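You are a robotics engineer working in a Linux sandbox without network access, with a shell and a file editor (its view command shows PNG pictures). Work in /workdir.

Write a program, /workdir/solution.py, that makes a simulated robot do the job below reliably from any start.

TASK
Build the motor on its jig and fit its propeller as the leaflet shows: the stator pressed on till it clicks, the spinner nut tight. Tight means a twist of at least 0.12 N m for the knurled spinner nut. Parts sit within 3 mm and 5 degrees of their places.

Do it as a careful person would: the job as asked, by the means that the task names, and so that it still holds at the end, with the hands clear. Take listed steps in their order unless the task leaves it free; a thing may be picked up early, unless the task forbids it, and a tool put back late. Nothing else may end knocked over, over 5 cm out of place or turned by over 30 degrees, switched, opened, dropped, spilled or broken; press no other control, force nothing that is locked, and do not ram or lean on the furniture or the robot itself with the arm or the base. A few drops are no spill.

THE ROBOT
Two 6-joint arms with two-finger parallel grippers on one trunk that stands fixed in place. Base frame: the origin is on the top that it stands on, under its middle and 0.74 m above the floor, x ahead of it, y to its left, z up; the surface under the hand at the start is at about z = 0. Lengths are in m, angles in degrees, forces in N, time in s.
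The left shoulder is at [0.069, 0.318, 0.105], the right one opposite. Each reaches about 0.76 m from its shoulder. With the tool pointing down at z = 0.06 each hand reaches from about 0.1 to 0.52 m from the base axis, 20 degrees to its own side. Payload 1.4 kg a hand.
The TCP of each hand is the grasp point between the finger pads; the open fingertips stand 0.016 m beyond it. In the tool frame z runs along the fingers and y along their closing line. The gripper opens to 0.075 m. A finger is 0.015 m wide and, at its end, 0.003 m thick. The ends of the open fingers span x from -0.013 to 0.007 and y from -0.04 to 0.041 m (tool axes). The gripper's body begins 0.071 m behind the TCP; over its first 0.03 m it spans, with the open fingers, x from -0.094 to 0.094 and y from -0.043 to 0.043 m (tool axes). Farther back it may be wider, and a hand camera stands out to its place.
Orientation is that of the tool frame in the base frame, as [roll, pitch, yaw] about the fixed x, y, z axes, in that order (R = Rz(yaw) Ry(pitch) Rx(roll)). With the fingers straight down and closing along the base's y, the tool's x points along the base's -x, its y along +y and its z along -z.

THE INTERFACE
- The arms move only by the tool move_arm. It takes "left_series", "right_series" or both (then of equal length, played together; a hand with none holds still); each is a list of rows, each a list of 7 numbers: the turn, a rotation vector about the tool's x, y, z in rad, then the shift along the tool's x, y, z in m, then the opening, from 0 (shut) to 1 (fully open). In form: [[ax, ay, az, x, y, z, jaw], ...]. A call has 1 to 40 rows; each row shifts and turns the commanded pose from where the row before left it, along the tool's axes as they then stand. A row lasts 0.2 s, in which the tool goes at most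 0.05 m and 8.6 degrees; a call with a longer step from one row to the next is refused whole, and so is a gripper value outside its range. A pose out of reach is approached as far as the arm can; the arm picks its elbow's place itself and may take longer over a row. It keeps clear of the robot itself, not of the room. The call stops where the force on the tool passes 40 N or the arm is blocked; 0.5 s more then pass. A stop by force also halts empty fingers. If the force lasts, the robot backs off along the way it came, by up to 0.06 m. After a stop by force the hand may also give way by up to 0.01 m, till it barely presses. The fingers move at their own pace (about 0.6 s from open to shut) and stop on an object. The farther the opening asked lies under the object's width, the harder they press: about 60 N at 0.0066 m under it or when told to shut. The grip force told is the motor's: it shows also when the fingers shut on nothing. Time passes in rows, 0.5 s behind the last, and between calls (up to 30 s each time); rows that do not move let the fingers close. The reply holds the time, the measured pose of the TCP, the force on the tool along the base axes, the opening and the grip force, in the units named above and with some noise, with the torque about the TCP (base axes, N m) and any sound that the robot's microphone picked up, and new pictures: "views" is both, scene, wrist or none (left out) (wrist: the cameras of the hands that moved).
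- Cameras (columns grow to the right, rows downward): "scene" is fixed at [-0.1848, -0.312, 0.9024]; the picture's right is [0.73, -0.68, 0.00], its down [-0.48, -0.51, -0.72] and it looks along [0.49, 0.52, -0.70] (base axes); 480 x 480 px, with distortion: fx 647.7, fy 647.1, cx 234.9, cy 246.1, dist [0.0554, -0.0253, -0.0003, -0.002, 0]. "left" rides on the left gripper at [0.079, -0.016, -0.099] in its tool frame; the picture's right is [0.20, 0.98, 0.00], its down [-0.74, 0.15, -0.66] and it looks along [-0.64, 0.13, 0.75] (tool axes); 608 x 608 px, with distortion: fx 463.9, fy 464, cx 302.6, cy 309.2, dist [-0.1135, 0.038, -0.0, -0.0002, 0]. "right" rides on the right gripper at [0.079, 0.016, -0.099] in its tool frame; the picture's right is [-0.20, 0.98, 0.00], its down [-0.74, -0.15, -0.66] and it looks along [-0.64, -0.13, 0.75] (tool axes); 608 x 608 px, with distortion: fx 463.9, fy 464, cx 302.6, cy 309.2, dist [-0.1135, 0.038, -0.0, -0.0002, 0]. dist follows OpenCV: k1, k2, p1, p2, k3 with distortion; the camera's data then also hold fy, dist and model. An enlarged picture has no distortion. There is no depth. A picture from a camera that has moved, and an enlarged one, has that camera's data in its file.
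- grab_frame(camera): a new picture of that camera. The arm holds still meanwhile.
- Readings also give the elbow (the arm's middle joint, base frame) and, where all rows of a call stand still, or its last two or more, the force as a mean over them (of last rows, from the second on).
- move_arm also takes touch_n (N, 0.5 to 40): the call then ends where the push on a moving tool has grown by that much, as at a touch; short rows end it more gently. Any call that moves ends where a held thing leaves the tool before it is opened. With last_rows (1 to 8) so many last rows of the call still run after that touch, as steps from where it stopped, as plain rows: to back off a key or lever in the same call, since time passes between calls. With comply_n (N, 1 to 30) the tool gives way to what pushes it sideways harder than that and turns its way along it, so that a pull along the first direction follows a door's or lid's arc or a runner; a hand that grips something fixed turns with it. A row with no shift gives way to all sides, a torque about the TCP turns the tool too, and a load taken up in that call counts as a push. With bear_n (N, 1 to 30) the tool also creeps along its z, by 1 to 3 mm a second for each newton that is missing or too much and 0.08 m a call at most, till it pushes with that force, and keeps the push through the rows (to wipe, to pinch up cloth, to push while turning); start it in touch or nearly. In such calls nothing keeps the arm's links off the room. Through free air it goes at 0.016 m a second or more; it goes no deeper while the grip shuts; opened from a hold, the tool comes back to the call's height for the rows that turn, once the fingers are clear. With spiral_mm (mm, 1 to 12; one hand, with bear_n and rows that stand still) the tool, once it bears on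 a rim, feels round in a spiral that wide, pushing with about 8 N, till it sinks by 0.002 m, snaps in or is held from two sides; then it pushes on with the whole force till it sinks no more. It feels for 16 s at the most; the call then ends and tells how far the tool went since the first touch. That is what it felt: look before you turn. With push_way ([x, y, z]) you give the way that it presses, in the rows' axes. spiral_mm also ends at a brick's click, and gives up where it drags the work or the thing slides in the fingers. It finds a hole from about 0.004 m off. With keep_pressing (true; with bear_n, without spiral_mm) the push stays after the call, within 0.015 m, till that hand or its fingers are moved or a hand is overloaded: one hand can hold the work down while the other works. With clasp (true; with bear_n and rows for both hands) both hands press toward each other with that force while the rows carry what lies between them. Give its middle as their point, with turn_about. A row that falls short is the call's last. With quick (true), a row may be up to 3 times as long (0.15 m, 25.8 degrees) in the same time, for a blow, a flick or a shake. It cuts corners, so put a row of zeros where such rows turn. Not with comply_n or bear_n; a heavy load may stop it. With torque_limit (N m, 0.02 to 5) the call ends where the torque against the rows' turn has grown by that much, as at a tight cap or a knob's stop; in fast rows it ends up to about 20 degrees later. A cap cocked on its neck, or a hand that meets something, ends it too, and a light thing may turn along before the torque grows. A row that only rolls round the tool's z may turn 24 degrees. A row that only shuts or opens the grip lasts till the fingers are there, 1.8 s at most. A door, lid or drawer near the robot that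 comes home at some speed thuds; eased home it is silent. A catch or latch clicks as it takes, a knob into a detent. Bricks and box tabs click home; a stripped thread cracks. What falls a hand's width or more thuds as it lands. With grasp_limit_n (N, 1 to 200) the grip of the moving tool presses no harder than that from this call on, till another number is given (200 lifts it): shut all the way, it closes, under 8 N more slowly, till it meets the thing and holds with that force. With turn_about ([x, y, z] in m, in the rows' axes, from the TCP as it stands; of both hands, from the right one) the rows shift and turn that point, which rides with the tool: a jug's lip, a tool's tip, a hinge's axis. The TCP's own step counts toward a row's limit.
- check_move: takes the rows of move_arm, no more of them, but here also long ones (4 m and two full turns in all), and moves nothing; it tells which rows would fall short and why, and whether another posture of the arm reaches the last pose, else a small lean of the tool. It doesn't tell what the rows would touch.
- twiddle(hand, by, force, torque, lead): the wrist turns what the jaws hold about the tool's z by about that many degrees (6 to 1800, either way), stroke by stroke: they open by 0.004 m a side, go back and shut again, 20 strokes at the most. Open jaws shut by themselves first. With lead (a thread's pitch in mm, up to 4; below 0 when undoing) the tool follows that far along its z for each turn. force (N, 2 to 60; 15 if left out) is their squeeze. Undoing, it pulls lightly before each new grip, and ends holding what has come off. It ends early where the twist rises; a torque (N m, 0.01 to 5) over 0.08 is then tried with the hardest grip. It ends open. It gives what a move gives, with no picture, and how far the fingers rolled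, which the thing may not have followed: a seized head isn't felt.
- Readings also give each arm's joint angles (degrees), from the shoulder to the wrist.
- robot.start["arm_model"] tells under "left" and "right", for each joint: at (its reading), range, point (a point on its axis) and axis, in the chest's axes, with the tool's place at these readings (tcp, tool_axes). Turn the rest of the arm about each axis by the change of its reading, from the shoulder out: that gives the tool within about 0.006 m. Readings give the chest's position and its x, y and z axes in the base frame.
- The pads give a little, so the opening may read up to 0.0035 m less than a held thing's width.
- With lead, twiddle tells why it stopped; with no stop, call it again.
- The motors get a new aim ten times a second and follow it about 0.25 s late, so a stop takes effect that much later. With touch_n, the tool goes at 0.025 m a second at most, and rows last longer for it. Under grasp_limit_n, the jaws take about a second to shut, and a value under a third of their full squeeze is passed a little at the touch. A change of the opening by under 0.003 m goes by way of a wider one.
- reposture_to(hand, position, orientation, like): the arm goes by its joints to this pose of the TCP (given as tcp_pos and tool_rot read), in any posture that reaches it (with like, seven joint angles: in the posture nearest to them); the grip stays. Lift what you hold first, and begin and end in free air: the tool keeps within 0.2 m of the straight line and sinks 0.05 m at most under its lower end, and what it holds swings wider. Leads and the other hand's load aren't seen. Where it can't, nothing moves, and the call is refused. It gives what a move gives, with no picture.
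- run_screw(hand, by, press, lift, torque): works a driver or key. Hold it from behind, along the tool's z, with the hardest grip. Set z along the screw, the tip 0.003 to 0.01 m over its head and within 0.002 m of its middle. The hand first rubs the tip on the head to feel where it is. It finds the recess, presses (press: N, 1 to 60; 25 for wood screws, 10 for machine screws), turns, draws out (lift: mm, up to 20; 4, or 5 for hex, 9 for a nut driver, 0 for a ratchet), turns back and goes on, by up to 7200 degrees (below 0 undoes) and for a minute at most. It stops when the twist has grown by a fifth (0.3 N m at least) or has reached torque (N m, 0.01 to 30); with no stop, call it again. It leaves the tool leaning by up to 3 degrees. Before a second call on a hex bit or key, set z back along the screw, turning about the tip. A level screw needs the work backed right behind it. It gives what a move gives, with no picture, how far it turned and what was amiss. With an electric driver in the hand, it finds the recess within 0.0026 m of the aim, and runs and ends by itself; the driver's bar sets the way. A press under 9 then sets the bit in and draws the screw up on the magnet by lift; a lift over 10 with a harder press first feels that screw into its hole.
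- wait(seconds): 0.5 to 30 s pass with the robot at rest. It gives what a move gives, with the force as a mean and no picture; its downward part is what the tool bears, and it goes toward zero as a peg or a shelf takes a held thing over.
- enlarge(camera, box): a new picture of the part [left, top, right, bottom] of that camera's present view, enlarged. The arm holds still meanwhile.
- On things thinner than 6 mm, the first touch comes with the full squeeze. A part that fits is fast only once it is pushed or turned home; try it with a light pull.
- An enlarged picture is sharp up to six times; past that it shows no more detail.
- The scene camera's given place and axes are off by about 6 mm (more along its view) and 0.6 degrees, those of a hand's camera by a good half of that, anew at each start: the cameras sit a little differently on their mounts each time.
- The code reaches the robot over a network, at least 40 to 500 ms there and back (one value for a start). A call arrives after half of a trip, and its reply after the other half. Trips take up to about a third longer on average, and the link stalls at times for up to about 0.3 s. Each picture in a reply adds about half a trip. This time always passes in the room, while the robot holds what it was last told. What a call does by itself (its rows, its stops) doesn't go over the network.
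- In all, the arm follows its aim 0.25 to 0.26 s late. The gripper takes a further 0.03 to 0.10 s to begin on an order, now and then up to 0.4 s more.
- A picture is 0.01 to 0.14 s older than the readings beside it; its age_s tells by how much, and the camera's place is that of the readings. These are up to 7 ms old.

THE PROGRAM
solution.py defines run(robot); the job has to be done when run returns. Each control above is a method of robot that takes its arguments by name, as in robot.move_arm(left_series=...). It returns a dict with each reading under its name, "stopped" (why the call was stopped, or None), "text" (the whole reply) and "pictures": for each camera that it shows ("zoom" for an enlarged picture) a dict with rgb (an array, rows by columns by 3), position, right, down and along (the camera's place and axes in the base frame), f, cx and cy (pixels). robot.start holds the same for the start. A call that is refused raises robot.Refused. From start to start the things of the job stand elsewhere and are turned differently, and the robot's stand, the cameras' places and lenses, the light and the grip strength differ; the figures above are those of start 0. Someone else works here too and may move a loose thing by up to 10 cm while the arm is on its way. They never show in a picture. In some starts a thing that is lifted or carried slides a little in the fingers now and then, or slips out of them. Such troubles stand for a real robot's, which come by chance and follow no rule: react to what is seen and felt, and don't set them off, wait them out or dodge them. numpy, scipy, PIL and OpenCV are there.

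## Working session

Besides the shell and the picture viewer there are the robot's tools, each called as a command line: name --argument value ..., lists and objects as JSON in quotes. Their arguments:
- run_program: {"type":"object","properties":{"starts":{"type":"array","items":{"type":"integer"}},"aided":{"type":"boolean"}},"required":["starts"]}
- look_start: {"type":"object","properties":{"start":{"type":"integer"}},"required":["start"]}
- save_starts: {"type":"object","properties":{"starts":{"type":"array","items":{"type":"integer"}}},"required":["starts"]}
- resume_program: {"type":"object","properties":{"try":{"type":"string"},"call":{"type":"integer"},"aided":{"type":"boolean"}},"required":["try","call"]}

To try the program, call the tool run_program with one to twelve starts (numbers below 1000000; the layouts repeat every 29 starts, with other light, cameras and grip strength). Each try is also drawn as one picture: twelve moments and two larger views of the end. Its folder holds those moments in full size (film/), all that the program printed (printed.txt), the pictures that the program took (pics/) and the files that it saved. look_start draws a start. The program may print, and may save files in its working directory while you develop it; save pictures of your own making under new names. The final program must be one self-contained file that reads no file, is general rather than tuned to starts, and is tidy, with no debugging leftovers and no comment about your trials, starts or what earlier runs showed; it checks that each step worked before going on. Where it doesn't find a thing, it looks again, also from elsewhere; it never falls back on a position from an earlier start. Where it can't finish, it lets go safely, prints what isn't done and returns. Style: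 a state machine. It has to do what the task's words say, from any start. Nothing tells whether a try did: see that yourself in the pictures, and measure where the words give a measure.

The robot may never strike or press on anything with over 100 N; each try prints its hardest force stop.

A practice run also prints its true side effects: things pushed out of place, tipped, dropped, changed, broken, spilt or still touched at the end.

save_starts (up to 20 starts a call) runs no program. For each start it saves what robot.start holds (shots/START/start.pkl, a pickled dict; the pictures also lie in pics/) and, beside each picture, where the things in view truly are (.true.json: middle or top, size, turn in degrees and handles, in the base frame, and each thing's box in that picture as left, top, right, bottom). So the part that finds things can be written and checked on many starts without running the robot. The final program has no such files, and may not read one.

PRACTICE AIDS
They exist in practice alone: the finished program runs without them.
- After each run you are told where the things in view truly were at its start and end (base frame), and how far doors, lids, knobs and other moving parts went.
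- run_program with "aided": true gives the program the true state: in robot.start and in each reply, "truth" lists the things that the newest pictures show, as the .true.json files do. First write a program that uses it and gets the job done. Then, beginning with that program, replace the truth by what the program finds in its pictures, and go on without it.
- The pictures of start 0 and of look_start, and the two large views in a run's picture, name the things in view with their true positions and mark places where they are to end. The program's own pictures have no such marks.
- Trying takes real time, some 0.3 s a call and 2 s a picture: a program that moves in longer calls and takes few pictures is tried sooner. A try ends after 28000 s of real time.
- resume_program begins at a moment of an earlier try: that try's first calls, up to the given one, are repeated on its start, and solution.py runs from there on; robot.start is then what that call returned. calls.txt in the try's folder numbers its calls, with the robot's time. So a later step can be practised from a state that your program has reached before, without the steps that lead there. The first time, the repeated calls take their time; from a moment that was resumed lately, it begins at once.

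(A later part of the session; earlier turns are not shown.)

```bash
cd /workdir && sed -n 1,420p src/g_job.py
```

```text
# ---------------------------------------------------------------- the job

TIGHTENING_TORQUE, LEAST_TORQUE = 0.21, 0.17
RUNNING_DOWN = 1550 * DEG
MOST_SETBACKS, MOST_VIEWS = 10, 30


class State(Enum):
    WAKE = auto()      # raise the hands and calibrate their cameras
    SCOUT = auto()     # find the jig and the leaflet
    GAUGE = auto()     # calibrate the arms on the jig
    SURVEY = auto()    # find all the parts
    FIND = auto()      # search until the next part has been sighted
    INSPECT = auto()   # look at it closely and choose a grasp
    UNCOVER = auto()   # push aside a blade that stands over it
    GRASP = auto()
    RELAY = auto()     # set it down where the building arm can take it well
    FIT = auto()       # put it on the motor
    CHECK = auto()     # see that it is home
    SCREW = auto()     # one stroke of running the nut down
    BRACE = auto()     # hold the rotor with the other hand
    TIGHTEN = auto()   # one stroke of the nut against the held rotor
    ALIGN = auto()     # set the propeller as the leaflet shows it
    RECOVER = auto()   # free the hands after a setback
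    FINISH = auto()
    DONE = auto()


def at_height(frame, height, eye):
    """A picture tells a thing's direction better than its distance: move it along the line of sight to that height."""
    line = frame[:3, 3] - eye
    return shifted(frame, line * (height - frame[2, 3]) / line[2])


class Job:
    """The state machine. Each state is the method of that name, and gives the next state."""

    def __init__(self, robot):
        self.link = Link(robot)
        self.arms = [Arm(self.link, side) for side in ('left', 'right')]
        self.plan = Planner(self.arms)
        self.builder, self.helper = self.arms
        self.carrier, self.seen, self.axes, self.direct, self.offered = None, None, None, False, False
        self.pictures, self.focus, self.views, self.relays = [], None, 0, 0
        self.setbacks, self.resume, self.given_up, self.last_resorts = 0, None, False, 0
        self.blade_way, self.turned, self.way_out, self.stroke, self.strokes = None, 0.0, None, None, []
        self.clicked, self.tight, self.aligned = False, False, False

    def run(self):
        state = State.WAKE
        while state is not State.DONE:
            try:
                state = getattr(self, state.name.lower())()
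            except Exception as trouble:
                state = self.setback(state, trouble)

    @property
    def bench(self):
        return self.plan.bench

    @property
    def step(self):
        """The part that is next, and its height when it is home."""
        return STEPS[min(len(self.plan.motor), len(STEPS) - 1)]

    # -- looking

    def go(self, arm, goal):
        self.plan.park(self.plan.other(arm))
        self.plan.travel(arm, goal)

    def go_and_face(self, arm, point, distance, turn=0.0):
        self.go(arm, cheapest([self.plan.viewpoint(arm, point, distance, turn)], 'place to look from'))

    def look_about(self, arm, kinds):
        view = arm.look()
        self.bench.digest(view, arm.screens(), kinds)
        self.pictures.append((arm, arm.read_pose(), view))
        view.maps.clear()
        jig = self.plan.jig if self.plan.jig is not None else getattr(self.bench.best(JIG), 'frame', None)
        if jig is not None:
            self.bench.find_leaflet(jig[:3, 3])
        if self.plan.motor:
            self.bench.forget(self.plan.jig[:3, 3], 0.02)

    def look_further(self, focus, radius, kinds):
        arm, tool = self.plan.next_view(focus, radius)
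        arm.opening = FULL_OPENING
        self.go(arm, tool)
        self.look_about(arm, kinds)
        self.views += 1

    def wanted(self):
        return [kind for kind in PARTS if any(kind is part for part, _ in STEPS[len(self.plan.motor):])]

    def match(self, view, kind, guess, spread, screens, tilt=0.03):
        """The pose of a thing within spread of the guess, and how clearly it is there."""
        shape = kind.shape
        slack = (0.006, 0.006, min(spread, 0.012), tilt, tilt, 0.05 if shape.symmetry else 0.001)
        best = locate(view, shape, [guess], spread, slack, screens)
        if best[1] < kind.clear + 0.25 and shape.symmetry:
            guesses = [guess @ upright(0, 0, 0, turn) for turn in wrap(shape.turns, shape.symmetry * DEG)]
            best = max(best, locate(view, shape, guesses, spread, slack, screens), key=lambda found: found[1])
        if best[1] < kind.clear + 0.25 and kind in RINGS:
            middle, flat = carry(guess, (0, 0, kind.height / 2)), upright(*guess[:3, 3])
            for tilted in (16 * DEG, 32 * DEG):
                guesses = [swung(flat, middle, level_way(way * DEG) * tilted) for way in range(0, 360, 30)]
                found = locate(view, shape, guesses, spread, (*slack[:3], 0.2, 0.2, 0.001), screens)
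                best = max(best, found, key=lambda found: found[1])
        return best[:2]

    def sight(self, arm, kind, guess, spread, screens=(), tilt=0.03):
        """Measure a thing from an enlarged picture, looking wider if it is not clear at once."""
        for reach in (spread, max(2.5 * spread, 0.012)):
            view = arm.look_at(carry(guess, (0, 0, kind.height / 2)), np.hypot(kind.radius, kind.height / 2) + reach + 0.002)
            frame, support = self.match(view, kind, guess, reach, [*arm.screens(), *screens], tilt)
            if support > kind.clear:
                return frame
        raise Trouble(f'the {kind.name} is not to be seen where it should be')

    def sight_blades(self, arm, guess, screens=()):
        """The propeller's pose, from a picture that takes in its blades."""
        view, shape = arm.look(), PROPELLER.outline
        guesses = [guess @ upright(0, 0, 0, turn) for turn in wrap(shape.turns, np.pi)]
        frame, support, _ = locate(view, shape, guesses, 0.005, (0.004, 0.004, 0.002, 0.03, 0.03, 0.05), [*arm.screens(), *screens])
        if support < 0.25:
            raise Trouble("the propeller's blades are not to be seen")
        return frame

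    def motor_screens(self, without=None):
        """What the jig and the parts on it hide."""
        parts = [(kind.cover, self.plan.jig @ frame) for kind, frame in self.plan.motor if kind is not without]
        return parts if without is FOOT else parts + [(JIG.cover, self.plan.jig)]

    def sight_motor(self, arm, spread, screens=()):
        """Measure the jig; gives its frame, moved over to the stud if the bell is on."""
        plan, parts = self.plan, dict(self.plan.motor)
        try:
            plan.jig = self.sight(arm, SEAT if parts else JIG, plan.jig, spread, [*self.motor_screens(FOOT), *screens], 0.02)
        except Trouble:
            if BELL not in parts:
                raise
            bell = self.sight(arm, BELL, plan.jig @ parts[BELL], spread, [*self.motor_screens(BELL), *screens])
            plan.jig = shifted(plan.jig, bell[:3, 3] - (plan.jig @ parts[BELL])[:3, 3])
        if BELL not in parts:
            return plan.jig
        guess = plan.jig @ parts[BELL]
        view = arm.look_at(carry(guess, (0, 0, 0.03)), 0.042)
        bell, support = self.match(view, BELL, guess, 0.002, [*arm.screens(), *self.motor_screens(BELL), *screens])
        if support < BELL.clear:
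            return plan.jig
        self.remember(BELL, bell)
        return pose(carry(bell, (0, 0, BELL.height)) - plan.jig[:3, 2] * NUT.mouth, plan.jig[:3, :3])

    def remember(self, kind, frame):
        self.plan.motor = [(part, inverse(self.plan.jig) @ frame if part is kind else old) for part, old in self.plan.motor]

    def sight_held(self, arm, screens=()):
        """Measure the held part, which may have slid or swung between the fingers."""
        if not arm.grips(arm.held):
            raise Trouble(f'the {arm.held.name} is no longer between the fingers')
        kind, frame, screens = arm.held, arm.tool @ arm.hold, [*arm.screens(), *screens]
        for spread in (0.002, 0.008):
            view = arm.look_at(carry(frame, (0, 0, kind.height / 2)), np.hypot(kind.radius, kind.height / 2) + spread + 0.002)
            found, support = self.match(view, kind, frame, spread, screens)
            if support > kind.clear:
                break
            if support > 0.6 * kind.clear and np.linalg.norm(found[:3, 3] - frame[:3, 3]) < 0.002:
                return frame
        else:
            pivot, hinge = carry(arm.tool, (0, 0, 0.012)), arm.tool[:3, 1]
            swings = [swung(frame, pivot, hinge * angle * DEG) for angle in (-50, -36, -23, -11, 11, 23, 36, 50)]
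            found, support = max((self.match(view, kind, guess, 0.005, screens, 0.12) for guess in swings), key=lambda fit: fit[1])
            if support < kind.clear:
                raise Trouble(f'the {kind.name} is not to be seen between the fingers')
        arm.hold = inverse(arm.tool) @ found
        return found

    def compare(self, spread=0.003):
        """The frame of the motor's axis, and the held part's pose in it."""
        arm = self.builder
        part = self.sight_held(arm, self.motor_screens())
        axis = self.sight_motor(arm, spread, [(arm.held.cover, part)])
        return axis, inverse(axis) @ part

    # -- getting to know the bench

    def wake(self):
        scene = View(self.link.robot.start['pictures']['scene'])
        self.bench.digest(scene, [], [JIG], farthest=1.5)
        self.pictures = [(None, None, scene)]
        self.focus = self.bench.best(JIG).place if self.bench.best(JIG) else scene.on_plane(scene.centre, 0.0)
        for arm in self.arms:
            polar = to_polar(arm.base, arm.tool)
            high = arm.raised(polar[0], roll=polar[5])
            if arm.tool[2, 3] < 0.2:
                arm.move(from_polar(arm.base, polar + (0, -0.03, 0.05, -10 * DEG, 0, 0)), high)
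            arm.move(high)
        for arm in self.arms:
            self.plan.park(arm)
            for turn in (-25, -45, 0):
                if arm.calibrate_camera():
                    break
                self.go(arm, arm.raised(turn * DEG * arm.outward, 20 * DEG))
            else:
                raise Trouble(f'the {arm.side} camera does not show its fingertips clearly')
        self.bench.searched[:] = 0
        return State.SCOUT

    def scout(self):
        jig = self.bench.best(JIG)
        if jig and self.views >= 2 and (self.bench.leaflet or self.views >= 10):
            self.plan.jig = jig.frame
            self.builder, self.helper = sorted(self.arms, key=lambda arm: apart(arm.base, jig.place))
            return State.GAUGE
        if self.views >= 24:
            self.views = 0
            raise Trouble('the jig is not to be found')
        self.look_further(jig.place + (0.12, 0, 0) if jig else self.focus, 0.25, [JIG])
        return State.SCOUT

    def gauge(self):
        plan, looks = self.plan, []
        for arm, distance, turn in ((self.helper, 0.34, 80), (self.helper, 0.34, -80), (self.builder, 0.34, 80),
                                    (self.builder, 0.3, -80), (self.builder, 0.2, 0)):
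            turn += (0, 40, -40)[self.setbacks % 3]
            self.go_and_face(arm, carry(plan.jig, (0, 0, 0.02)), distance, turn * DEG)
            self.bench.sightings = []
            self.look_about(arm, [JIG])
            if self.bench.best(JIG):
                seen = self.sight(arm, JIG, self.bench.best(JIG).frame, 0.005, tilt=0.08)
                looks.append((arm, arm.read_pose(), inverse(arm.tool) @ seen))
                plan.jig = calibrate_arms(self.arms, looks, seen)
        if len(looks) < 4 or not self.bench.best(JIG):
            self.resume, self.views = State.SCOUT, 0
            raise Trouble('the jig is not to be seen from all sides')
        plan.jig = self.builder.tool @ looks[-1][2]
        leaflet, plan.bench = self.bench.leaflet, Bench(doubt=0.003)
        self.bench.leaflet = leaflet
        for arm, read, view in self.pictures:
            if arm:
                view.frame = arm.corrected(read) @ arm.mount
            self.bench.digest(view, [(gripper(round(FULL_OPENING / MM)), arm.corrected(read))] if arm else [], PARTS if arm else [])
        self.bench.find_leaflet(plan.jig[:3, 3])
        self.focus, self.views, self.setbacks = plan.jig[:3, 3], 0, 0
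        return State.SURVEY

    def survey(self):
        sure = [seen.kind for seen in self.bench.sightings if seen.merit > 0.5]
        if all(kind in sure for kind in PARTS) or self.views >= 12:
            self.views = 0
            return State.FIND
        self.look_further(self.focus, 0.35, PARTS)
        return State.SURVEY

    # -- fetching a part

    def find(self):
        kind, _ = self.step
        if self.views >= MOST_VIEWS:
            self.given_up = True
            raise Trouble(f'the {kind.name} is not to be found')
        self.seen = self.bench.best(kind)
        if self.seen and self.seen.merit > 0.48 - 0.025 * self.views:
            return State.INSPECT
        if self.views % 10 == 9:
            self.bench.mistakes, self.plan.visited = [], []
            self.bench.search_anew(self.focus)
            if self.offered:
                self.views += 1
                return State.CHECK
        self.bench.doubt = 0.003 if self.views < 6 else 0.02
        self.look_further(self.focus, 0.15 + 0.02 * self.views, self.wanted() if self.views < 6 else [kind])
        return State.FIND

    def choose_grasp(self, kind, frame, arms):
        """Straight to the jig if the building arm can; else the best grasp of any, to set the part down first."""
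        options = []
        if self.builder in arms and tilt_of(frame) < 12 * DEG:
            options.append((*self.plan.grasp(self.builder, kind, frame, True), self.builder, True))
        for arm in arms:
            cost, axes = self.plan.grasp(arm, kind, frame, False)
            options.append((cost + 2 + 3 * self.relays, axes, arm, False))
        self.axes, self.carrier, self.direct = cheapest(options, f'way to grasp the {kind.name}')

    def inspect(self):
        kind, expected = self.seen.kind, self.seen
        self.focus, turn = expected.place, (0, 60, -60)[(self.setbacks + len(self.bench.mistakes)) % 3] * DEG
        try:
            self.choose_grasp(kind, expected.frame, self.arms)
        except Trouble:
            self.carrier = min(self.arms, key=lambda arm: apart(arm.base, expected.place))
        options = []
        for arm in self.arms:
            arm.opening = FULL_OPENING
            cost, tool = self.plan.viewpoint(arm, expected.place + UP * kind.height / 2, 0.3 if kind is PROPELLER else 0.23, turn)
            options.append((cost + 4 * (arm is not self.carrier), arm, tool))
        try:
            arm, tool = cheapest(options, f'place to look at the {kind.name} from')
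        except Trouble:
            return self.discard(expected)
        self.go(arm, tool)
        self.bench.sightings = [seen for seen in self.bench.sightings if seen is not expected]
        self.look_about(arm, self.wanted())
        near = [seen.frame for seen in self.bench.sightings if seen.kind is kind and apart(seen.place, expected.place) < 0.035]
        try:
            frame = self.sight(arm, kind, near[0] if near else expected.frame, 0.01, self.motor_screens())
            if kind is PROPELLER:
                frame = upright(*frame[:3, 3], heading(self.sight_blades(arm, frame)))
        except Trouble:
            return self.discard(expected)
        if kind is PROPELLER and self.blade_way is None:
            self.blade_way = np.round((heading(frame) - heading(self.plan.jig)) / (np.pi / 2)) * np.pi / 2
        self.seen = Sighting(kind, frame, 1.0)
        self.bench.forget(self.seen.place, 0.015)
        self.bench.note(self.seen)
        if self.under_a_blade():
            return State.UNCOVER
        self.choose_grasp(kind, frame, self.arms)
        return State.GRASP

    def under_a_blade(self):
        hub = dict(self.plan.motor).get(PROPELLER)
        return hub is not None and gap_to_blades(self.plan.jig @ hub, self.seen.place) < 0.04

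    def uncover(self):
        arm, plan = self.builder, self.plan
        self.look_down()
        if not self.under_a_blade():
            return State.INSPECT
        arm.opening = 0.0
        tools = plan.sweep(arm, plan.jig @ dict(plan.motor)[PROPELLER])
        plan.travel(arm, plan.aloft(arm, tools[0], 0.1))
        arm.settle(tools[0], 0.008)
        arm.move(*tools[1:], stride=0.004)
        self.look_down()
        if self.under_a_blade():
            raise Trouble(f'a blade still stands over the {self.seen.kind.name}')
        return State.INSPECT

    def discard(self, sighting):
        """The part is not where it seemed to be: it has been moved, or it never was there."""
        self.bench.forget(sighting.place, 0.02)
        self.bench.mistakes.append(Sighting(sighting.kind, sighting.frame, min(sighting.merit, 0.55)))
        self.bench.search_anew(sighting.place)
        self.views += 1
        return State.FIND

    def close_on(self, arm, kind, frame, axes, measure):
        """Lower the open fingers round a thing that they are just over, and shut them; gives its pose."""
        aim = arm.aim
        for _ in range(3):
            sink = 0.6 * kind.radius * np.sin(tilt_of(frame)) if tilt_of(frame) > 12 * DEG else 0.0
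            goal = tipped(carry(frame, (0, 0, kind.tips)) + UP * (0.003 * abs(axes[2, 0]) - sink), axes)
            if arm.tool[2, 3] > goal[2, 3] + 0.004:
                arm.move(shifted(goal, UP * 0.002), stride=0.008)
            arm.lower_to(goal[:3, 3], 0.3 * kind.leeway + 0.3 * MM)
            before, frame = frame, measure(frame, 0.003, tilt=0.02)
            miss = arm.tool[:3, 3] - goal[:3, 3] + before[:3, 3] - frame[:3, 3]
            if np.hypot(miss[0], miss[1]) < 0.003 and abs(miss[2]) < 0.6 * kind.leeway + 0.3 * MM:
                break
        if arm.aim is not aim:
            arm.ease()
        arm.set_jaws(0)
        if not arm.grips(kind):
            raise Trouble(f'the fingers did not close on the {kind.name}')
        return frame

    def come_over(self, arm, kind, frame, axes, measure):
        """Bring the open fingers to just over where they will grip; gives the thing's pose."""
        hover = self.plan.aloft(arm, tipped(carry(frame, (0, 0, kind.tips)), axes), frame[2, 3] + kind.height + 0.016)
        self.plan.travel(arm, hover)
        frame = measure(frame, 0.008)
        arm.settle(tipped(frame[:3, 3] + UP * (max(kind.tips, min(kind.height, 0.02)) + 0.007), axes), 0.02)
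        return measure(frame, 0.003)

    def grasp(self):
        arm, kind = self.carrier, self.seen.kind
        self.plan.grasps_tried.append((arm, self.seen.place, facing(self.axes)))
        self.plan.park(self.plan.other(arm))
        arm.opening = min(kind.width + 0.02, FULL_OPENING)
        measure = partial(self.sight, arm, kind, screens=self.motor_screens())
        frame = self.come_over(arm, kind, self.seen.frame, self.axes, measure)
        for last in (False, False, True):
            frame = self.close_on(arm, kind, frame, self.axes, measure)
            hold = inverse(arm.tool) @ frame
            hold[1, 3] = 0
            frame = arm.tool @ hold
            if last or tilt_of(frame) > 12 * DEG or abs(carry(inverse(hold), (0, 0, FINGERTIP))[2] - kind.tips) < kind.leeway:
                break
            arm.set_jaws(kind.width + 0.02)
        arm.held, arm.hold = kind, hold
        self.bench.forget(frame[:3, 3], 0.02)
        arm.move(shifted(arm.tool, UP * 0.018), stride=0.005)
        self.sight_held(arm)
        self.plan.grasps_tried.pop()
        self.views = 0
        return State.FIT if self.direct else State.RELAY

    def let_go(self, arm, rise):
        spare = 0.007 if arm.held in (BEARING, SPACER) else 0.016
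        arm.relax()
        arm.set_jaws(arm.reading('grip_width') + spare)
        arm.held = None
        arm.move(self.plan.aloft(arm, arm.tool, arm.lowest(arm.tool) + rise), stride=0.015)

    def set_down(self, arm):
        """Stand the held part on bare mat, looking at the place first."""
        kind, goal = arm.held, None
        for _ in range(3):
            before, goal = goal, self.plan.resting_place(arm, self.builder)
            if before is not None and apart(before[:3, 3], goal[:3, 3]) < 0.03:
                break
            self.go(arm, self.plan.aloft(arm, goal, CRUISE))
            try:
                self.sight_held(arm)
            except Trouble:
                if not arm.grips(kind):
```

```bash
cd /workdir && sed -n 420,820p src/g_job.py; cat xg.py
```

```text
                if not arm.grips(kind):
                    raise
            view = arm.look()
            self.bench.map_ground(view, view.in_plain_sight([*arm.screens(), (kind.cover, arm.tool @ arm.hold)], 24))
        arm.settle(shifted(goal, UP * 0.014), 0.015)
        arm.touch_down()
        frame = arm.tool @ arm.hold
        self.let_go(arm, kind.height + 0.01)
        return upright(*frame[:2, 3], 0, heading(frame))

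    def relay(self):
        kind = self.carrier.held
        self.seen = Sighting(kind, self.set_down(self.carrier), 1.0)
        self.bench.note(self.seen)
        self.relays += 1
        if self.relays > 4:
            raise Trouble(f'the {kind.name} cannot be taken so that it can be fitted')
        return State.INSPECT

    # -- putting it on

    def fit(self):
        arm, (kind, rest) = self.builder, self.step
        cost, yaw = self.plan.fitting(arm, kind, arm.hold, self.plan.obstacles(arm, spare=self.plan.jig[:3, 3]))
        if not np.isfinite(cost):
            return State.RELAY
        self.go(arm, holding(arm.hold, carry(self.plan.jig, (0, 0, kind.mouth + 0.014)), yaw))
        axis, _ = self.compare(0.006)
        if not self.held_well(arm):
            return State.RELAY
        self.offered = True
        if kind is STATOR:
            self.hook_on(axis, yaw)
        elif kind is NUT:
            self.start_thread(axis, yaw)
        else:
            self.tap_in(axis, yaw)
        if kind not in (BEARING, SPACER, NUT):
            self.push_home(rest)
        self.let_go(arm, 0.025 if kind is not BELL else 0.045)
        return State.CHECK

    @staticmethod
    def held_well(arm):
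        """Whether the part has stayed about where it was gripped."""
        kind, tips = arm.held, carry(inverse(arm.hold), (0, 0, FINGERTIP))
        skew = np.arccos(np.clip(-arm.hold[2, 2], -1, 1))
        lowest = kind.catch + 0.2 * MM if kind in (BEARING, SPACER) else kind.tips - kind.leeway - 0.004
        return skew < kind.lean + 8 * DEG and np.hypot(tips[0], tips[1]) < 0.007 and lowest < tips[2] < kind.tips + 0.006

    def tap_in(self, axis, yaw):
        """Set the part on the mouth again and again, correcting by sight, till it slips in."""
        arm, kind = self.builder, self.builder.held
        force = 0.012 if kind is BELL else 0.005 if kind in (BEARING, SPACER, NUT) else 0.007

        def goal(height):
            point = carry(axis, (0, 0, kind.mouth + height))
            tool = holding(arm.hold, point, yaw, axis[:3, 2])
            twist = wrap(heading(axis) - heading(tool @ arm.hold), np.pi / 2) if kind is FOOT else 0.0
            return swung(tool, point, UP * twist)

        arm.settle(goal(0.008))
        miss = goal(0.003)[:3, 3] - arm.tool[:3, 3]
        arm.tap(miss, 0.006, 0.006 - miss[2])
        axis, part = self.compare()
        press = force + np.clip(arm.tool[2, 3] - arm.aim[2, 3], -0.002, 0.002)
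        lift, drop, gain = 0.006, 0.006 + part[2, 3] - kind.mouth + force, 0.8
        for attempt in range(12):
            twist = -wrap(heading(part), np.pi / 2) if kind is FOOT else 0.0
            arm.tap(-gain * axis[:3, :2] @ part[:2, 3], lift, drop, 0.7 * twist)
            axis, part = self.compare()
            if 1.2 * MM < kind.mouth - part[2, 3] < kind.catch:
                arm.push(-UP * 0.003)
                axis, part = self.compare()
            if kind is PROPELLER and kind.mouth - part[2, 3] < kind.catch and arm.tool[2, 3] - arm.aim[2, 3] > press - force + 0.0025:
                part = at_height(part, kind.mouth, (inverse(axis) @ arm.tool @ arm.mount)[:3, 3])
            depth, aside = kind.mouth - part[2, 3], np.hypot(*part[:2, 3])
            if kind is NUT and max(aside - 0.7 * MM, -depth - 2 * MM) < 0.3 * MM * attempt:
                return
            if kind is not NUT and depth > kind.catch and aside < 0.003:
                return
            if np.linalg.norm(arm.tool[:3, 3] - arm.aim[:3, 3]) > force + 0.015:
                break
            lift, gain = force + 0.008, 0.7
            drop = lift + np.clip(press - (arm.tool[2, 3] - arm.aim[2, 3]) - depth, -0.004, 0.004)
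        raise Trouble(f'the {kind.name} does not slip on')

    def hook_on(self, axis, yaw):
        """Bring the stator in tilted, hook the low side of its bore on the tube, and swing it level."""
        arm, tilt = self.builder, 9 * DEG
        for attempt in range(6):
            low = level_way(arm.azimuth(axis[:3, 3]) + (np.pi, np.pi / 2)[attempt % 2])
            hinge = np.cross(UP, low)

            def goal(height, aside):
                point = carry(axis, (0, 0, STATOR.mouth)) + UP * height + low * aside
                return swung(holding(arm.hold, point, yaw, axis[:3, 2]), point, hinge * tilt)

            arm.move(goal(0.011, 0.011))
            arm.move(goal(0.008, 0.010))
            axis, _ = self.compare()
            arm.push(goal(0.004, 0.007)[:3, 3] - arm.tool[:3, 3], stride=0.001)
            for _ in range(3):
                if arm.tool[2, 3] > goal(0.005, 0.007)[2, 3]:
                    arm.push(UP * (goal(0.004, 0.007)[2, 3] - arm.tool[2, 3]))
            axis, _ = self.compare()
            arm.push(goal(0, 0.003)[:3, 3] - arm.tool[:3, 3], -0.010 * low - 0.003 * UP, stride=0.001)
            middle = (arm.aim @ arm.hold)[:3, 3]
            arm.follow((shifted(swung(arm.aim, middle, -hinge * tilt), 0.002 * (low - UP)), 0.0006))
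            axis, part = self.compare()
            if STATOR.mouth - part[2, 3] > STATOR.catch and np.hypot(*part[:2, 3]) < 0.002:
                arm.follow((pose((*arm.tool[:2, 3], arm.aim[2, 3]), arm.aim[:3, :3]), 0.002))
                return
            arm.relax()
            arm.push(UP * 0.014, stride=0.003)
        raise Trouble('the stator does not slip on')

    def push_home(self, rest):
        """Push the part down till it is home; the stator must also click."""
        arm, kind = self.builder, self.builder.held
        self.link.heard.discard('snap')
        left = (inverse(self.plan.jig) @ arm.tool @ arm.hold)[2, 3] - rest
        for force in (9, 14, 20, 26) if kind is STATOR else (4, 7, 10, 14):
            arm.push(-UP * (left + force * MM - (arm.tool[2, 3] - arm.aim[2, 3])))
            left = self.compare()[1][2, 3] - rest
            self.clicked |= kind is STATOR and 'snap' in self.link.heard
            if left < kind.blur and (kind is not STATOR or self.clicked):
                return
            arm.push(*(0.003 * level_way(way * DEG) for way in (0, 120, 180, 240, 300, 0, 60, 180)), stride=0.002)
        raise Trouble(f'the {kind.name} does not go home')

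    def start_thread(self, axis, yaw):
        """Set the nut on the stud and give it its first turn."""
        arm, plan = self.builder, self.plan
        for _ in range(3):
            self.tap_in(axis, yaw)
            _, last = plan.stroke(arm, -np.arcsin(arm.tool[2, 0]), plan.obstacles(arm, spare=plan.jig[:3, 3]))
            self.turned = np.clip((facing(arm.tool) - last + 0.5) % (2 * np.pi) - 0.5, 30 * DEG, 200 * DEG)
            self.twist_nut((arm.tool @ arm.hold)[:3, 3], self.turned)
            if not self.comes_off():
                return
            arm.push(UP * 0.012)
        raise Trouble('the nut does not catch the thread')

    def comes_off(self):
        """Pull lightly; a nut that has caught stays down, or takes the rotor along."""
        arm = self.builder
        axis, pressed = self.compare()
        arm.push(UP * 0.008)
        nut = self.sight_held(arm, self.motor_screens())
        rise = nut[2, 3] - (axis @ pressed)[2, 3]
        guess, screens = self.plan.jig @ dict(self.plan.motor)[BELL], [*arm.screens(), *self.motor_screens(BELL), (NUT.cover, nut)]
        view = arm.look_at(carry(guess, (0, 0, 0.03)), 0.042)
        fits = [self.match(view, BELL, shifted(guess, UP * lift), 0.002, screens) for lift in (0.0, rise)]
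        bell, support = max(fits, key=lambda found: found[1])
        arm.push(-UP * 0.008)
        return support > BELL.clear + 0.15 and rise - (bell[2, 3] - guess[2, 3]) > 0.003

    def in_place(self, part):
        """Whether the step's part is home at that pose on the motor; the nut only has to stand on its thread."""
        kind, rest = self.step
        high = part[2, 3] - (kind.mouth if kind is NUT else rest)
        return high < kind.blur + 0.001 and np.hypot(*part[:2, 3]) < 0.003 and tilt_of(part) < 6 * DEG

    def check(self):
        arm, (kind, rest) = self.builder, self.step
        arm.opening = FULL_OPENING
        for turn in ((0, 70), (-35, 35), (-70, 0))[self.setbacks % 3]:
            self.go_and_face(arm, carry(self.plan.jig, (0, 0, rest)), 0.2, turn * DEG)
            axis = self.sight_motor(arm, 0.005)
            view = arm.look_at(carry(axis, (0, 0, (rest + kind.mouth + kind.height) / 2)), kind.radius + 0.018)
            screens, start = [*arm.screens(), *self.motor_screens()], axis
            if kind is PROPELLER:
                start = axis @ upright(0, 0, 0, heading(inverse(axis) @ self.sight_blades(arm, shifted(axis, UP * rest))))
            fits = [self.match(view, kind, start @ upright(0, 0, height), 0.002, screens)
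                    for height in np.arange(rest, kind.mouth + 0.003, 0.005)]
            frame, support = max(fits, key=lambda found: found[1] + 0.15 * self.in_place(inverse(axis) @ found[0]))
            if support > 0.8 * kind.clear:
                break
        else:
            self.bench.search_anew(axis[:3, 3])
            self.resume = State.FIND
            raise Trouble(f'the {kind.name} is not to be seen on the motor')
        if not self.in_place(inverse(axis) @ frame):
            self.seen, self.resume = Sighting(kind, frame, 1.0), State.GRASP
            self.choose_grasp(kind, frame, [arm])
            raise Trouble(f'the {kind.name} does not sit in its place')
        self.plan.motor.append((kind, inverse(self.plan.jig) @ frame))
        self.bench.sightings = [seen for seen in self.bench.sightings if seen.kind in self.wanted()]
        self.bench.mistakes, self.pictures, self.offered = [], [], False
        self.plan.visited, self.plan.grasps_tried, self.plan.shyness = [], [], 0.0
        self.focus, self.views, self.setbacks, self.relays = axis[:3, 3], 0, 0, 0
        return State.SCREW if kind is NUT else State.FIND

    # -- the nut

    def sight_nut(self, guess, spread, tilt=0.03):
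        """Measure the nut on the motor, whose height is about known from how far it has been turned."""
        arm, jig = self.builder, self.plan.jig
        frame = self.sight(arm, NUT, guess, spread, self.motor_screens(NUT), tilt)
        height = jig[2, 3] + np.interp(self.turned, (0, RUNNING_DOWN), (NUT.mouth, dict(STEPS)[NUT])) + 0.001
        frame = at_height(frame, np.clip(frame[2, 3], height - 0.002, height + 0.002), (arm.tool @ arm.mount)[:3, 3])
        if apart(frame[:3, 3], jig[:3, 3]) > 0.012:
            raise Trouble('the nut is not to be seen on the axis')
        return upright(*frame[:3, 3])

    def twist_nut(self, middle, angle, pace=7 * DEG, press=0.008, **options):
        """Turn the gripped nut clockwise, pressing lightly; gives whether the torque limit ended the turn."""
        arm = self.builder
        start = shifted(arm.tool, -UP * press)
        arm.follow((start, 0.003))
        turns = np.linspace(0, -angle, int(abs(angle) / pace) + 2)[1:]
        stopped = arm.follow(*((swung(start, middle, UP * turn), 0.02) for turn in turns), **options)
        arm.relax()
        return stopped

    def turn_nut(self, stroke, angle=np.inf, torque=TIGHTENING_TORQUE, **options):
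        """Grip the nut, turn it clockwise by up to that angle, and let go; gives how far it went and whether it was stopped."""
        arm, (lean, first, last) = self.builder, stroke
        angle = min(angle, first - last)
        first = (first + last + angle) / 2
        axes, frame = fingers_down(first, lean), self.plan.jig @ dict(self.plan.motor)[NUT]
        arm.opening = NUT.width + 0.014
        if np.linalg.norm(arm.tool[:3, 3] - carry(frame, (0, 0, 0.022))) < 0.015:
            azimuth = arm.azimuth(frame[:3, 3])
            now = first + wrap(facing(arm.tool) - azimuth) - wrap(first - azimuth)
            yaws = np.linspace(now, first, int(abs(first - now) / (7 * DEG)) + 2)
            arm.move(*(tipped(carry(frame, (0, 0, NUT.tips + 0.003)), fingers_down(yaw, lean)) for yaw in yaws))
        else:
            frame = self.come_over(arm, NUT, frame, axes, self.sight_nut)
        frame = self.close_on(arm, NUT, frame, axes, self.sight_nut)
        self.remember(NUT, frame)
        before, middle = facing(arm.tool), frame[:3, 3] - arm.tool[:3, 1] * (inverse(arm.tool) @ frame)[1, 3]
        stopped = self.twist_nut(middle, angle, torque_limit=torque, **options)
        arm.set_jaws(NUT.width + 0.014)
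        return wrap(before - facing(arm.tool) - angle / 2) + angle / 2, stopped

    def screw(self):
        """Pressing keeps the rotor from turning along until the nut is down."""
        if self.turned >= RUNNING_DOWN:
            return State.BRACE
        self.plan.park(self.helper)
        angle, stopped = self.turn_nut(self.plan.free_stroke(self.builder), RUNNING_DOWN - self.turned + 30 * DEG, press=0.011)
        self.turned += angle
        return State.BRACE if stopped else State.SCREW

    def look_down(self):
        """Measure the motor from above; gives the propeller's turn on the jig."""
        arm, plan = self.builder, self.plan
        arm.move(plan.aloft(arm, arm.tool, 0.125), stride=0.02)
        arm.opening = FULL_OPENING
        self.go_and_face(arm, carry(plan.jig, (0, 0, 0.08)), 0.22, (0, 60, -60)[self.setbacks % 3] * DEG)
        axis = self.sight_motor(arm, 0.005)
        if NUT in dict(plan.motor):
            guess = axis @ upright(0, 0, dict(plan.motor)[NUT][2, 3])
            self.remember(NUT, self.sight(arm, NUT, guess, 0.004, self.motor_screens(NUT)))
        frame = self.sight_blades(arm, axis @ upright(0, 0, dict(STEPS)[PROPELLER]), self.motor_screens(PROPELLER))
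        self.remember(PROPELLER, frame)
        return heading(inverse(plan.jig) @ frame)

    def set_blades(self, goal, tolerance):
        """The nut, once it is down, turns the rotor and the propeller along; it is only ever turned clockwise."""
        for _ in range(6):
            miss = (self.look_down() - goal + tolerance) % np.pi - tolerance
            if miss < tolerance:
                return
            self.turn_nut(self.plan.free_stroke(self.builder), miss, pace=(5 if miss > 30 * DEG else 2) * DEG, press=0.004)
        raise Trouble('the propeller does not turn along with the nut')

    def brace(self):
        """Grip the bell from the side with the other hand, between the blades."""
        arm, plan = self.helper, self.plan
        arm.opening = BELL.width + 0.014
        yaw, self.stroke = plan.bracing(arm, self.builder)
        plan.braces_tried.append(yaw)
        self.set_blades(yaw - heading(plan.jig), 10 * DEG)
        start = shifted(on_bell(plan.jig, yaw, 0.05), UP * 0.012)
        self.go(arm, plan.aloft(arm, start, CRUISE - 0.02))
        arm.settle(start, 0.01)
        axis = self.sight(arm, PROFILE, plan.jig, 0.012, tilt=0.08)
        self.way_out, self.strokes = shifted(on_bell(axis, yaw, 0.05), UP * 0.012), []
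        arm.settle(on_bell(axis, yaw, 0.02), 0.006)
        for _ in range(6):
            axis = self.sight(arm, PROFILE, axis, 0.005, tilt=0.04)
            miss = on_bell(axis, yaw)[:3, 3] - arm.tool[:3, 3]
            if np.hypot(miss[0], miss[1]) < 0.0025 and abs(miss[2]) < 0.004:
                break
            arm.move(on_bell(axis, yaw), stride=0.003)
        arm.set_jaws(0)
        if not arm.grips(BELL):
            raise Trouble('the fingers did not close on the bell')
        arm.relax()
        return State.TIGHTEN

    def release_brace(self):
        if self.way_out is not None:
            arm, back, self.way_out = self.helper, self.way_out, None
            arm.set_jaws(BELL.width + 0.014)
            arm.move(back, stride=0.006)
            arm.move(self.plan.aloft(arm, back, CRUISE), stride=0.015)

    def tighten(self):
        """The nut is tight when it stops the hand twice running, and hardly moves the second time."""
        torque = TIGHTENING_TORQUE if self.setbacks < 2 else LEAST_TORQUE
        if self.strokes.count(True) == 1 and self.strokes[-1]:
            torque += 0.05
        angle, stopped = self.turn_nut(self.stroke, torque=torque, pace=2.5 * DEG)
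        self.strokes.append(stopped)
        if not self.helper.grips(BELL):
            raise Trouble('the fingers have slipped off the bell')
        if self.strokes[-2:] == [True, True] and angle < 10 * DEG:
            self.tight = True
            return State.ALIGN
        if len(self.strokes) > 15:
            raise Trouble('the nut does not come tight')
        return State.TIGHTEN

    def align(self):
        self.release_brace()
        self.plan.park(self.helper)
        self.set_blades(self.blade_way, 3 * DEG)
        self.aligned = True
        if dict(self.plan.motor)[NUT][2, 3] > dict(STEPS)[NUT] + 0.0025:
            self.tight, self.aligned, self.resume = False, False, State.BRACE
            raise Trouble('the nut has stopped before it is down')
        return State.FINISH

    # -- setbacks and the end

    def setback(self, state, trouble):
        print(f'{state.name}: {trouble}')
        self.setbacks += 1
        if isinstance(trouble, Blocked):
            self.plan.shyness += 0.012
        if state is State.FINISH:
            self.last_resorts += 1
            return State.FINISH if self.last_resorts < 4 else self.report()
        if self.resume is None and state is State.GRASP and apart(self.seen.place, self.plan.jig[:3, 3]) < 0.02:
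            self.resume = State.CHECK
        if self.resume is None:
            self.resume = {State.INSPECT: State.FIND, State.GRASP: State.FIND, State.RELAY: State.FIND,
                           State.FIT: State.CHECK, State.TIGHTEN: State.BRACE}.get(state, state)
        return State.FINISH if self.given_up or self.setbacks > MOST_SETBACKS else State.RECOVER

    def on_motor(self, arm):
        """Whether the held part is so far on that lifting it might take the motor apart."""
        part = inverse(self.plan.jig) @ arm.tool @ arm.hold
        return np.hypot(*part[:2, 3]) < 0.004 and part[2, 3] < arm.held.mouth + (0.0035 if arm.held is NUT else -arm.held.catch)

    def back_off(self, arm):
        """Rise clear of the work; gives whether the hand still has a part."""
        if arm.held and arm.grips(arm.held) and not self.on_motor(arm):
            arm.relax()
            arm.move(self.plan.aloft(arm, arm.tool, arm.lowest(arm.tool) + 0.03), stride=0.004)
            return True
        if arm.held:
            self.focus = arm.tool[:3, 3]
            self.bench.search_anew(self.focus)
        if not arm.parked:
            self.let_go(arm, 0.03)
        return False

    def recover(self):
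        """A part still in the hand is set down and taken anew."""
        self.release_brace()
        laden = [arm for arm in self.arms if self.back_off(arm)]
        state, self.resume = self.resume, None
        if laden:
            self.carrier = laden[0]
            return State.FIT if state is State.FIT else State.RELAY
        return State.CHECK if state is State.FIT else state

    def finish(self):
        """Leave both hands empty and clear; a part that cannot be carried off is set down where it is."""
        self.release_brace()
        for arm in self.arms:
            if self.last_resorts == 0 and self.back_off(arm):
                self.set_down(arm)
            elif arm.held:
                arm.touch_down()
                self.let_go(arm, 0.03)
        for arm in self.arms:
            self.plan.park(arm)
        return self.report()

    def report(self):
        undone = [f'fit the {kind.name}' for kind, _ in STEPS[len(self.plan.motor):]]
        undone += [] if self.tight else ['tighten the nut']
        undone += [] if self.aligned else ['set the propeller square']
        print('Not done: ' + ', '.join(undone) if undone else 'The motor is built and its nut is tight.')
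        return State.DONE


def run(robot):
    Job(robot).run()


# ================================================================ development wrappers
import pickle, time, os, traceback
np.set_printoptions(precision=2, suppress=True, linewidth=200)
_out=open('out.txt','w'); _n=[0]; J=[None]
def now(): return J[0].link.state['t'] if J[0] else 0
def say(*a): print(f'{now():6.1f}',*a,file=_out,flush=True)
def mm(v): return np.round(np.asarray(v)*1e3,1)
def ax(F): return np.round(F[:2,2]/DEG,1)
def snap(tag,view,items=(),screens=(),**extra):
    _n[0]+=1; im=np.clip(view.rgb*1.3,0,255).astype(np.uint8)
    for k,(shape,frame) in enumerate(items):
        for p in Trace(view,shape,frame,screens).pixels: cv2.circle(im,tuple(int(round(c*16)) for c in p),14,[(255,0,255),(0,255,0)][k%2],-1,cv2.LINE_AA,4)
    cv2.putText(im,f'{_n[0]} {tag}',(5,18),0,0.6,(255,255,255),2)
    cv2.imwrite(f's{_n[0]:03d}.jpg',im[...,::-1]); return _n[0]
def wrap_method(cls,name,after=None,before=None):
    f=getattr(cls,name)
    def g(self,*a,**k):
        if before: before(self,*a,**k)
        r=f(self,*a,**k)
        if after: after(self,r,*a,**k)
        return r
    setattr(cls,name,g)
for s_ in State:
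    if s_ is not State.DONE: wrap_method(Job,s_.name.lower(),before=lambda self,s_=s_:say('==',s_.name,self.step[0].name))
wrap_method(Job,'setback',before=lambda self,state,t:say('!! TROUBLE',state.name,t,'' if isinstance(t,Trouble) else traceback.format_exc()))
def _match(self,r,view,kind,guess,spread,screens,tilt=0):
    n=snap(f'{kind.name} {r[1]:.2f}',view,[(kind.shape,r[0])],screens)
    say(f'   #{n}',kind.name,mm(r[0][:3,3]),'tilt',ax(r[0]),'yaw',round(heading(r[0])/DEG,1),'sup',round(r[1],2),'moved',mm(r[0][:3,3]-guess[:3,3]))
    if r[1]<kind.clear+.1: pickle.dump(dict(rgb=view.rgb,focal=view.focal,centre=view.centre,dist=view.dist,frame=view.frame,guess=guess,found=r[0],kind=kind.name,tools=[(a.tool,a.reading('grip_width')) for a in self.arms],jig=self.plan.jig,motor=[(k.name,f) for k,f in self.plan.motor]),open(f's{n:03d}.pkl','wb'))
wrap_method(Job,'match',_match)
def _cmp(self,r,*a):
    arm=self.builder; D=r[1]; say('REL',arm.held.name,mm(D[:3,3]),ax(D),'yaw',round(wrap(heading(D),np.pi/2)/DEG,1),'hold',mm(arm.hold[:3,3]),ax(arm.hold),'lag',mm(arm.tool[:3,3]-arm.aim[:3,3]),'F',arm.reading('contact_force'))
wrap_method(Job,'compare',_cmp)
def _about(self,r,arm,kinds):
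    v=self.pictures[-1][2]; n=snap('about',v,[(s.kind.outline,s.frame) for s in self.bench.sightings],arm.screens())
    say(f'   #{n} about',arm.side,np.round(arm.reading('joint angles')),'leaflet',bool(self.bench.leaflet),' '.join(f"{s.kind.name.split()[-1][:4]}{np.round(s.place[:2]*1e3).astype(int)}{s.merit:.2f}" for s in self.bench.sightings if s.merit>.35))
wrap_method(Job,'look_about',_about)
def _blades(self,r,arm,guess,screens=()):
    say('   blades',mm(r[:3,3]),ax(r),round(heading(r)/DEG,1))
wrap_method(Job,'sight_blades',_blades)
wrap_method(Job,'choose_grasp',lambda self,r,kind,frame,arms:say('   grasp by',self.carrier.side,'direct',self.direct,'roll',round(wrap(facing(self.axes)-self.carrier.azimuth(frame[:3,3]))/DEG),'lean',round(-np.arcsin(self.axes[2,0])/DEG),'strip',self.bench.strip_way(frame[:3,3]) if kind in RINGS else ''))
wrap_method(Job,'close_on',lambda self,r,arm,kind,*a:say('   closed',mm((inverse(arm.tool)@r)[:3,3]),'w',mm(arm.reading('grip_width')),arm.reading('finger_force')))
wrap_method(Job,'turn_nut',lambda self,r,*a,**k:say('   nut turned',round(r[0]/DEG,1),r[1],'total',round(self.turned/DEG)))
wrap_method(Planner,'viewpoint',lambda self,r,arm,*a:r[0]>4 and say('   viewpoint cost',arm.side,round(r[0],1)))
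def _wedge(self,*a):
    h=self.helper; tips=carry(inverse(self.plan.jig),carry(h.tool,(0,0,FINGERTIP)))
    say('   wedge tips',mm(tips),'r',mm(np.hypot(*tips[:2])),'dip',round(-np.arcsin(h.tool[2,2])/DEG,1),'roll',round(np.arcsin(h.tool[2,1])/DEG,1),'low',mm(h.lowest(h.tool)),'w',mm(h.reading('grip_width')),'F',h.reading('contact_force'),'T',h.reading('wrist_torque'),'stroke',np.round(np.array(self.stroke or 0)/DEG))
wrap_method(Job,'tighten',_wedge,_wedge)
def _pressed(self,r,*a):
    _wedge(self); v=self.helper.look(); snap('wedge',v)
    v=View(self.link.call('grab_frame',camera='scene')['pictures']['scene']); c=np.clip(v.project(carry(self.plan.jig,(0,0,.05))),45,435)
    snap('scene',View(self.link.call('enlarge',camera='scene',box=[int(e) for e in (*(c-45),*(c+45))])['pictures']['zoom']))
wrap_method(Job,'brace',_pressed)
wrap_method(Arm,'follow',lambda self,r,*a,**k:J[0].way_out is not None and self is J[0].helper and _wedge(J[0]))
wrap_method(Job,'comes_off',lambda self,r:say('   comes off',r))
wrap_method(Job,'gauge',lambda self,r:say('   offsets',*[np.r_[a.offsets[0]/DEG,a.offsets[1:3]/MM,a.offsets[3:]/DEG] for a in self.arms],mm(self.plan.jig[:3,3]),ax(self.plan.jig)))
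def _route(self,r,arm,goal):
    ends=[arm.tool,*r,goal]; P=[p for a,b in zip(ends,ends[1:]) for p in arm.way(a,b,.03)]; O=self.obstacles(arm)
    say('   route',arm.side,len(r),'stops to',mm(goal[:3,3]),'crowd',round(max(self.crowding(arm,p,O) for p in P),2),'slack',round(min(arm.slack(p) for p in P),1))
wrap_method(Planner,'route',_route)
def _call(self,r,control,**k):
    if control=='move_arm':
        t=' | '.join(l for l in r['text'].split('\n') if not l.startswith(('left_','right_','chest','t:')) and 'joints allow' not in l)[:400]
        side='left' if 'left_series' in k else 'right'; F=np.array(r[side+'_contact_force'])
        if t.strip() or r['stopped'] or len(k)>1 or np.linalg.norm(F)>16: say('   reply',side,t,'F',F,'T',r[side+'_wrist_torque'],'roll',r[side+'_joint angles'][-1])
wrap_method(Link,'call',_call)
def run(robot):
    J[0]=job=Job(robot)
    try: job.run()
    except Exception: say(traceback.format_exc()); print(traceback.format_exc())
    import resource; say('END cpu',round(time.process_time()),'rss',resource.getrusage(resource.RUSAGE_SELF).ru_maxrss//1024)
PROBE=0
def truth(self):
    T={t['name'].split()[-1]:t for t in [t for c in ('scene',self.builder.side) for t in self.link.call('grab_frame',camera=c).get('truth',[])]}
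    g=lambda k:(T[k].get('yaw'),T[k].get('centre')[2]) if k in T else None
    return f"nut {g('nut')} bell {g('bell')} washer {g('washer')} prop {g('propeller')}"
_plain=Job.tighten
def _tighten(self):
    r=_plain(self); say('   TRUTH',truth(self))
    if r is not State.ALIGN or getattr(self,'probed',0): return r
    self.probed=1; arm=self.builder; lean,first,last=self.stroke
    for ul in (0.07,0.1,0.13,0.16,0.2):
        fr=self.plan.jig@dict(self.plan.motor)[NUT]; axes=fingers_down(first-12*DEG,lean)
        arm.move(tipped(carry(fr,(0,0,NUT.tips+.003)),axes)); fr=self.close_on(arm,NUT,fr,axes,self.sight_nut); b=facing(arm.tool)
        s2=self.twist_nut(fr[:3,3]-arm.tool[:3,1]*(inverse(arm.tool)@fr)[1,3],-12*DEG,pace=.7*DEG,torque_limit=ul)
        a=wrap(facing(arm.tool)-b); arm.set_jaws(0.036)
        say('   PROBE UNDO',ul,s2,round(a/DEG,1),truth(self))
        if not s2: break
    self.strokes=[]; self.tight=False
    return State.TIGHTEN
if PROBE: Job.tighten=_tighten
MOST_SETBACKS=7
```

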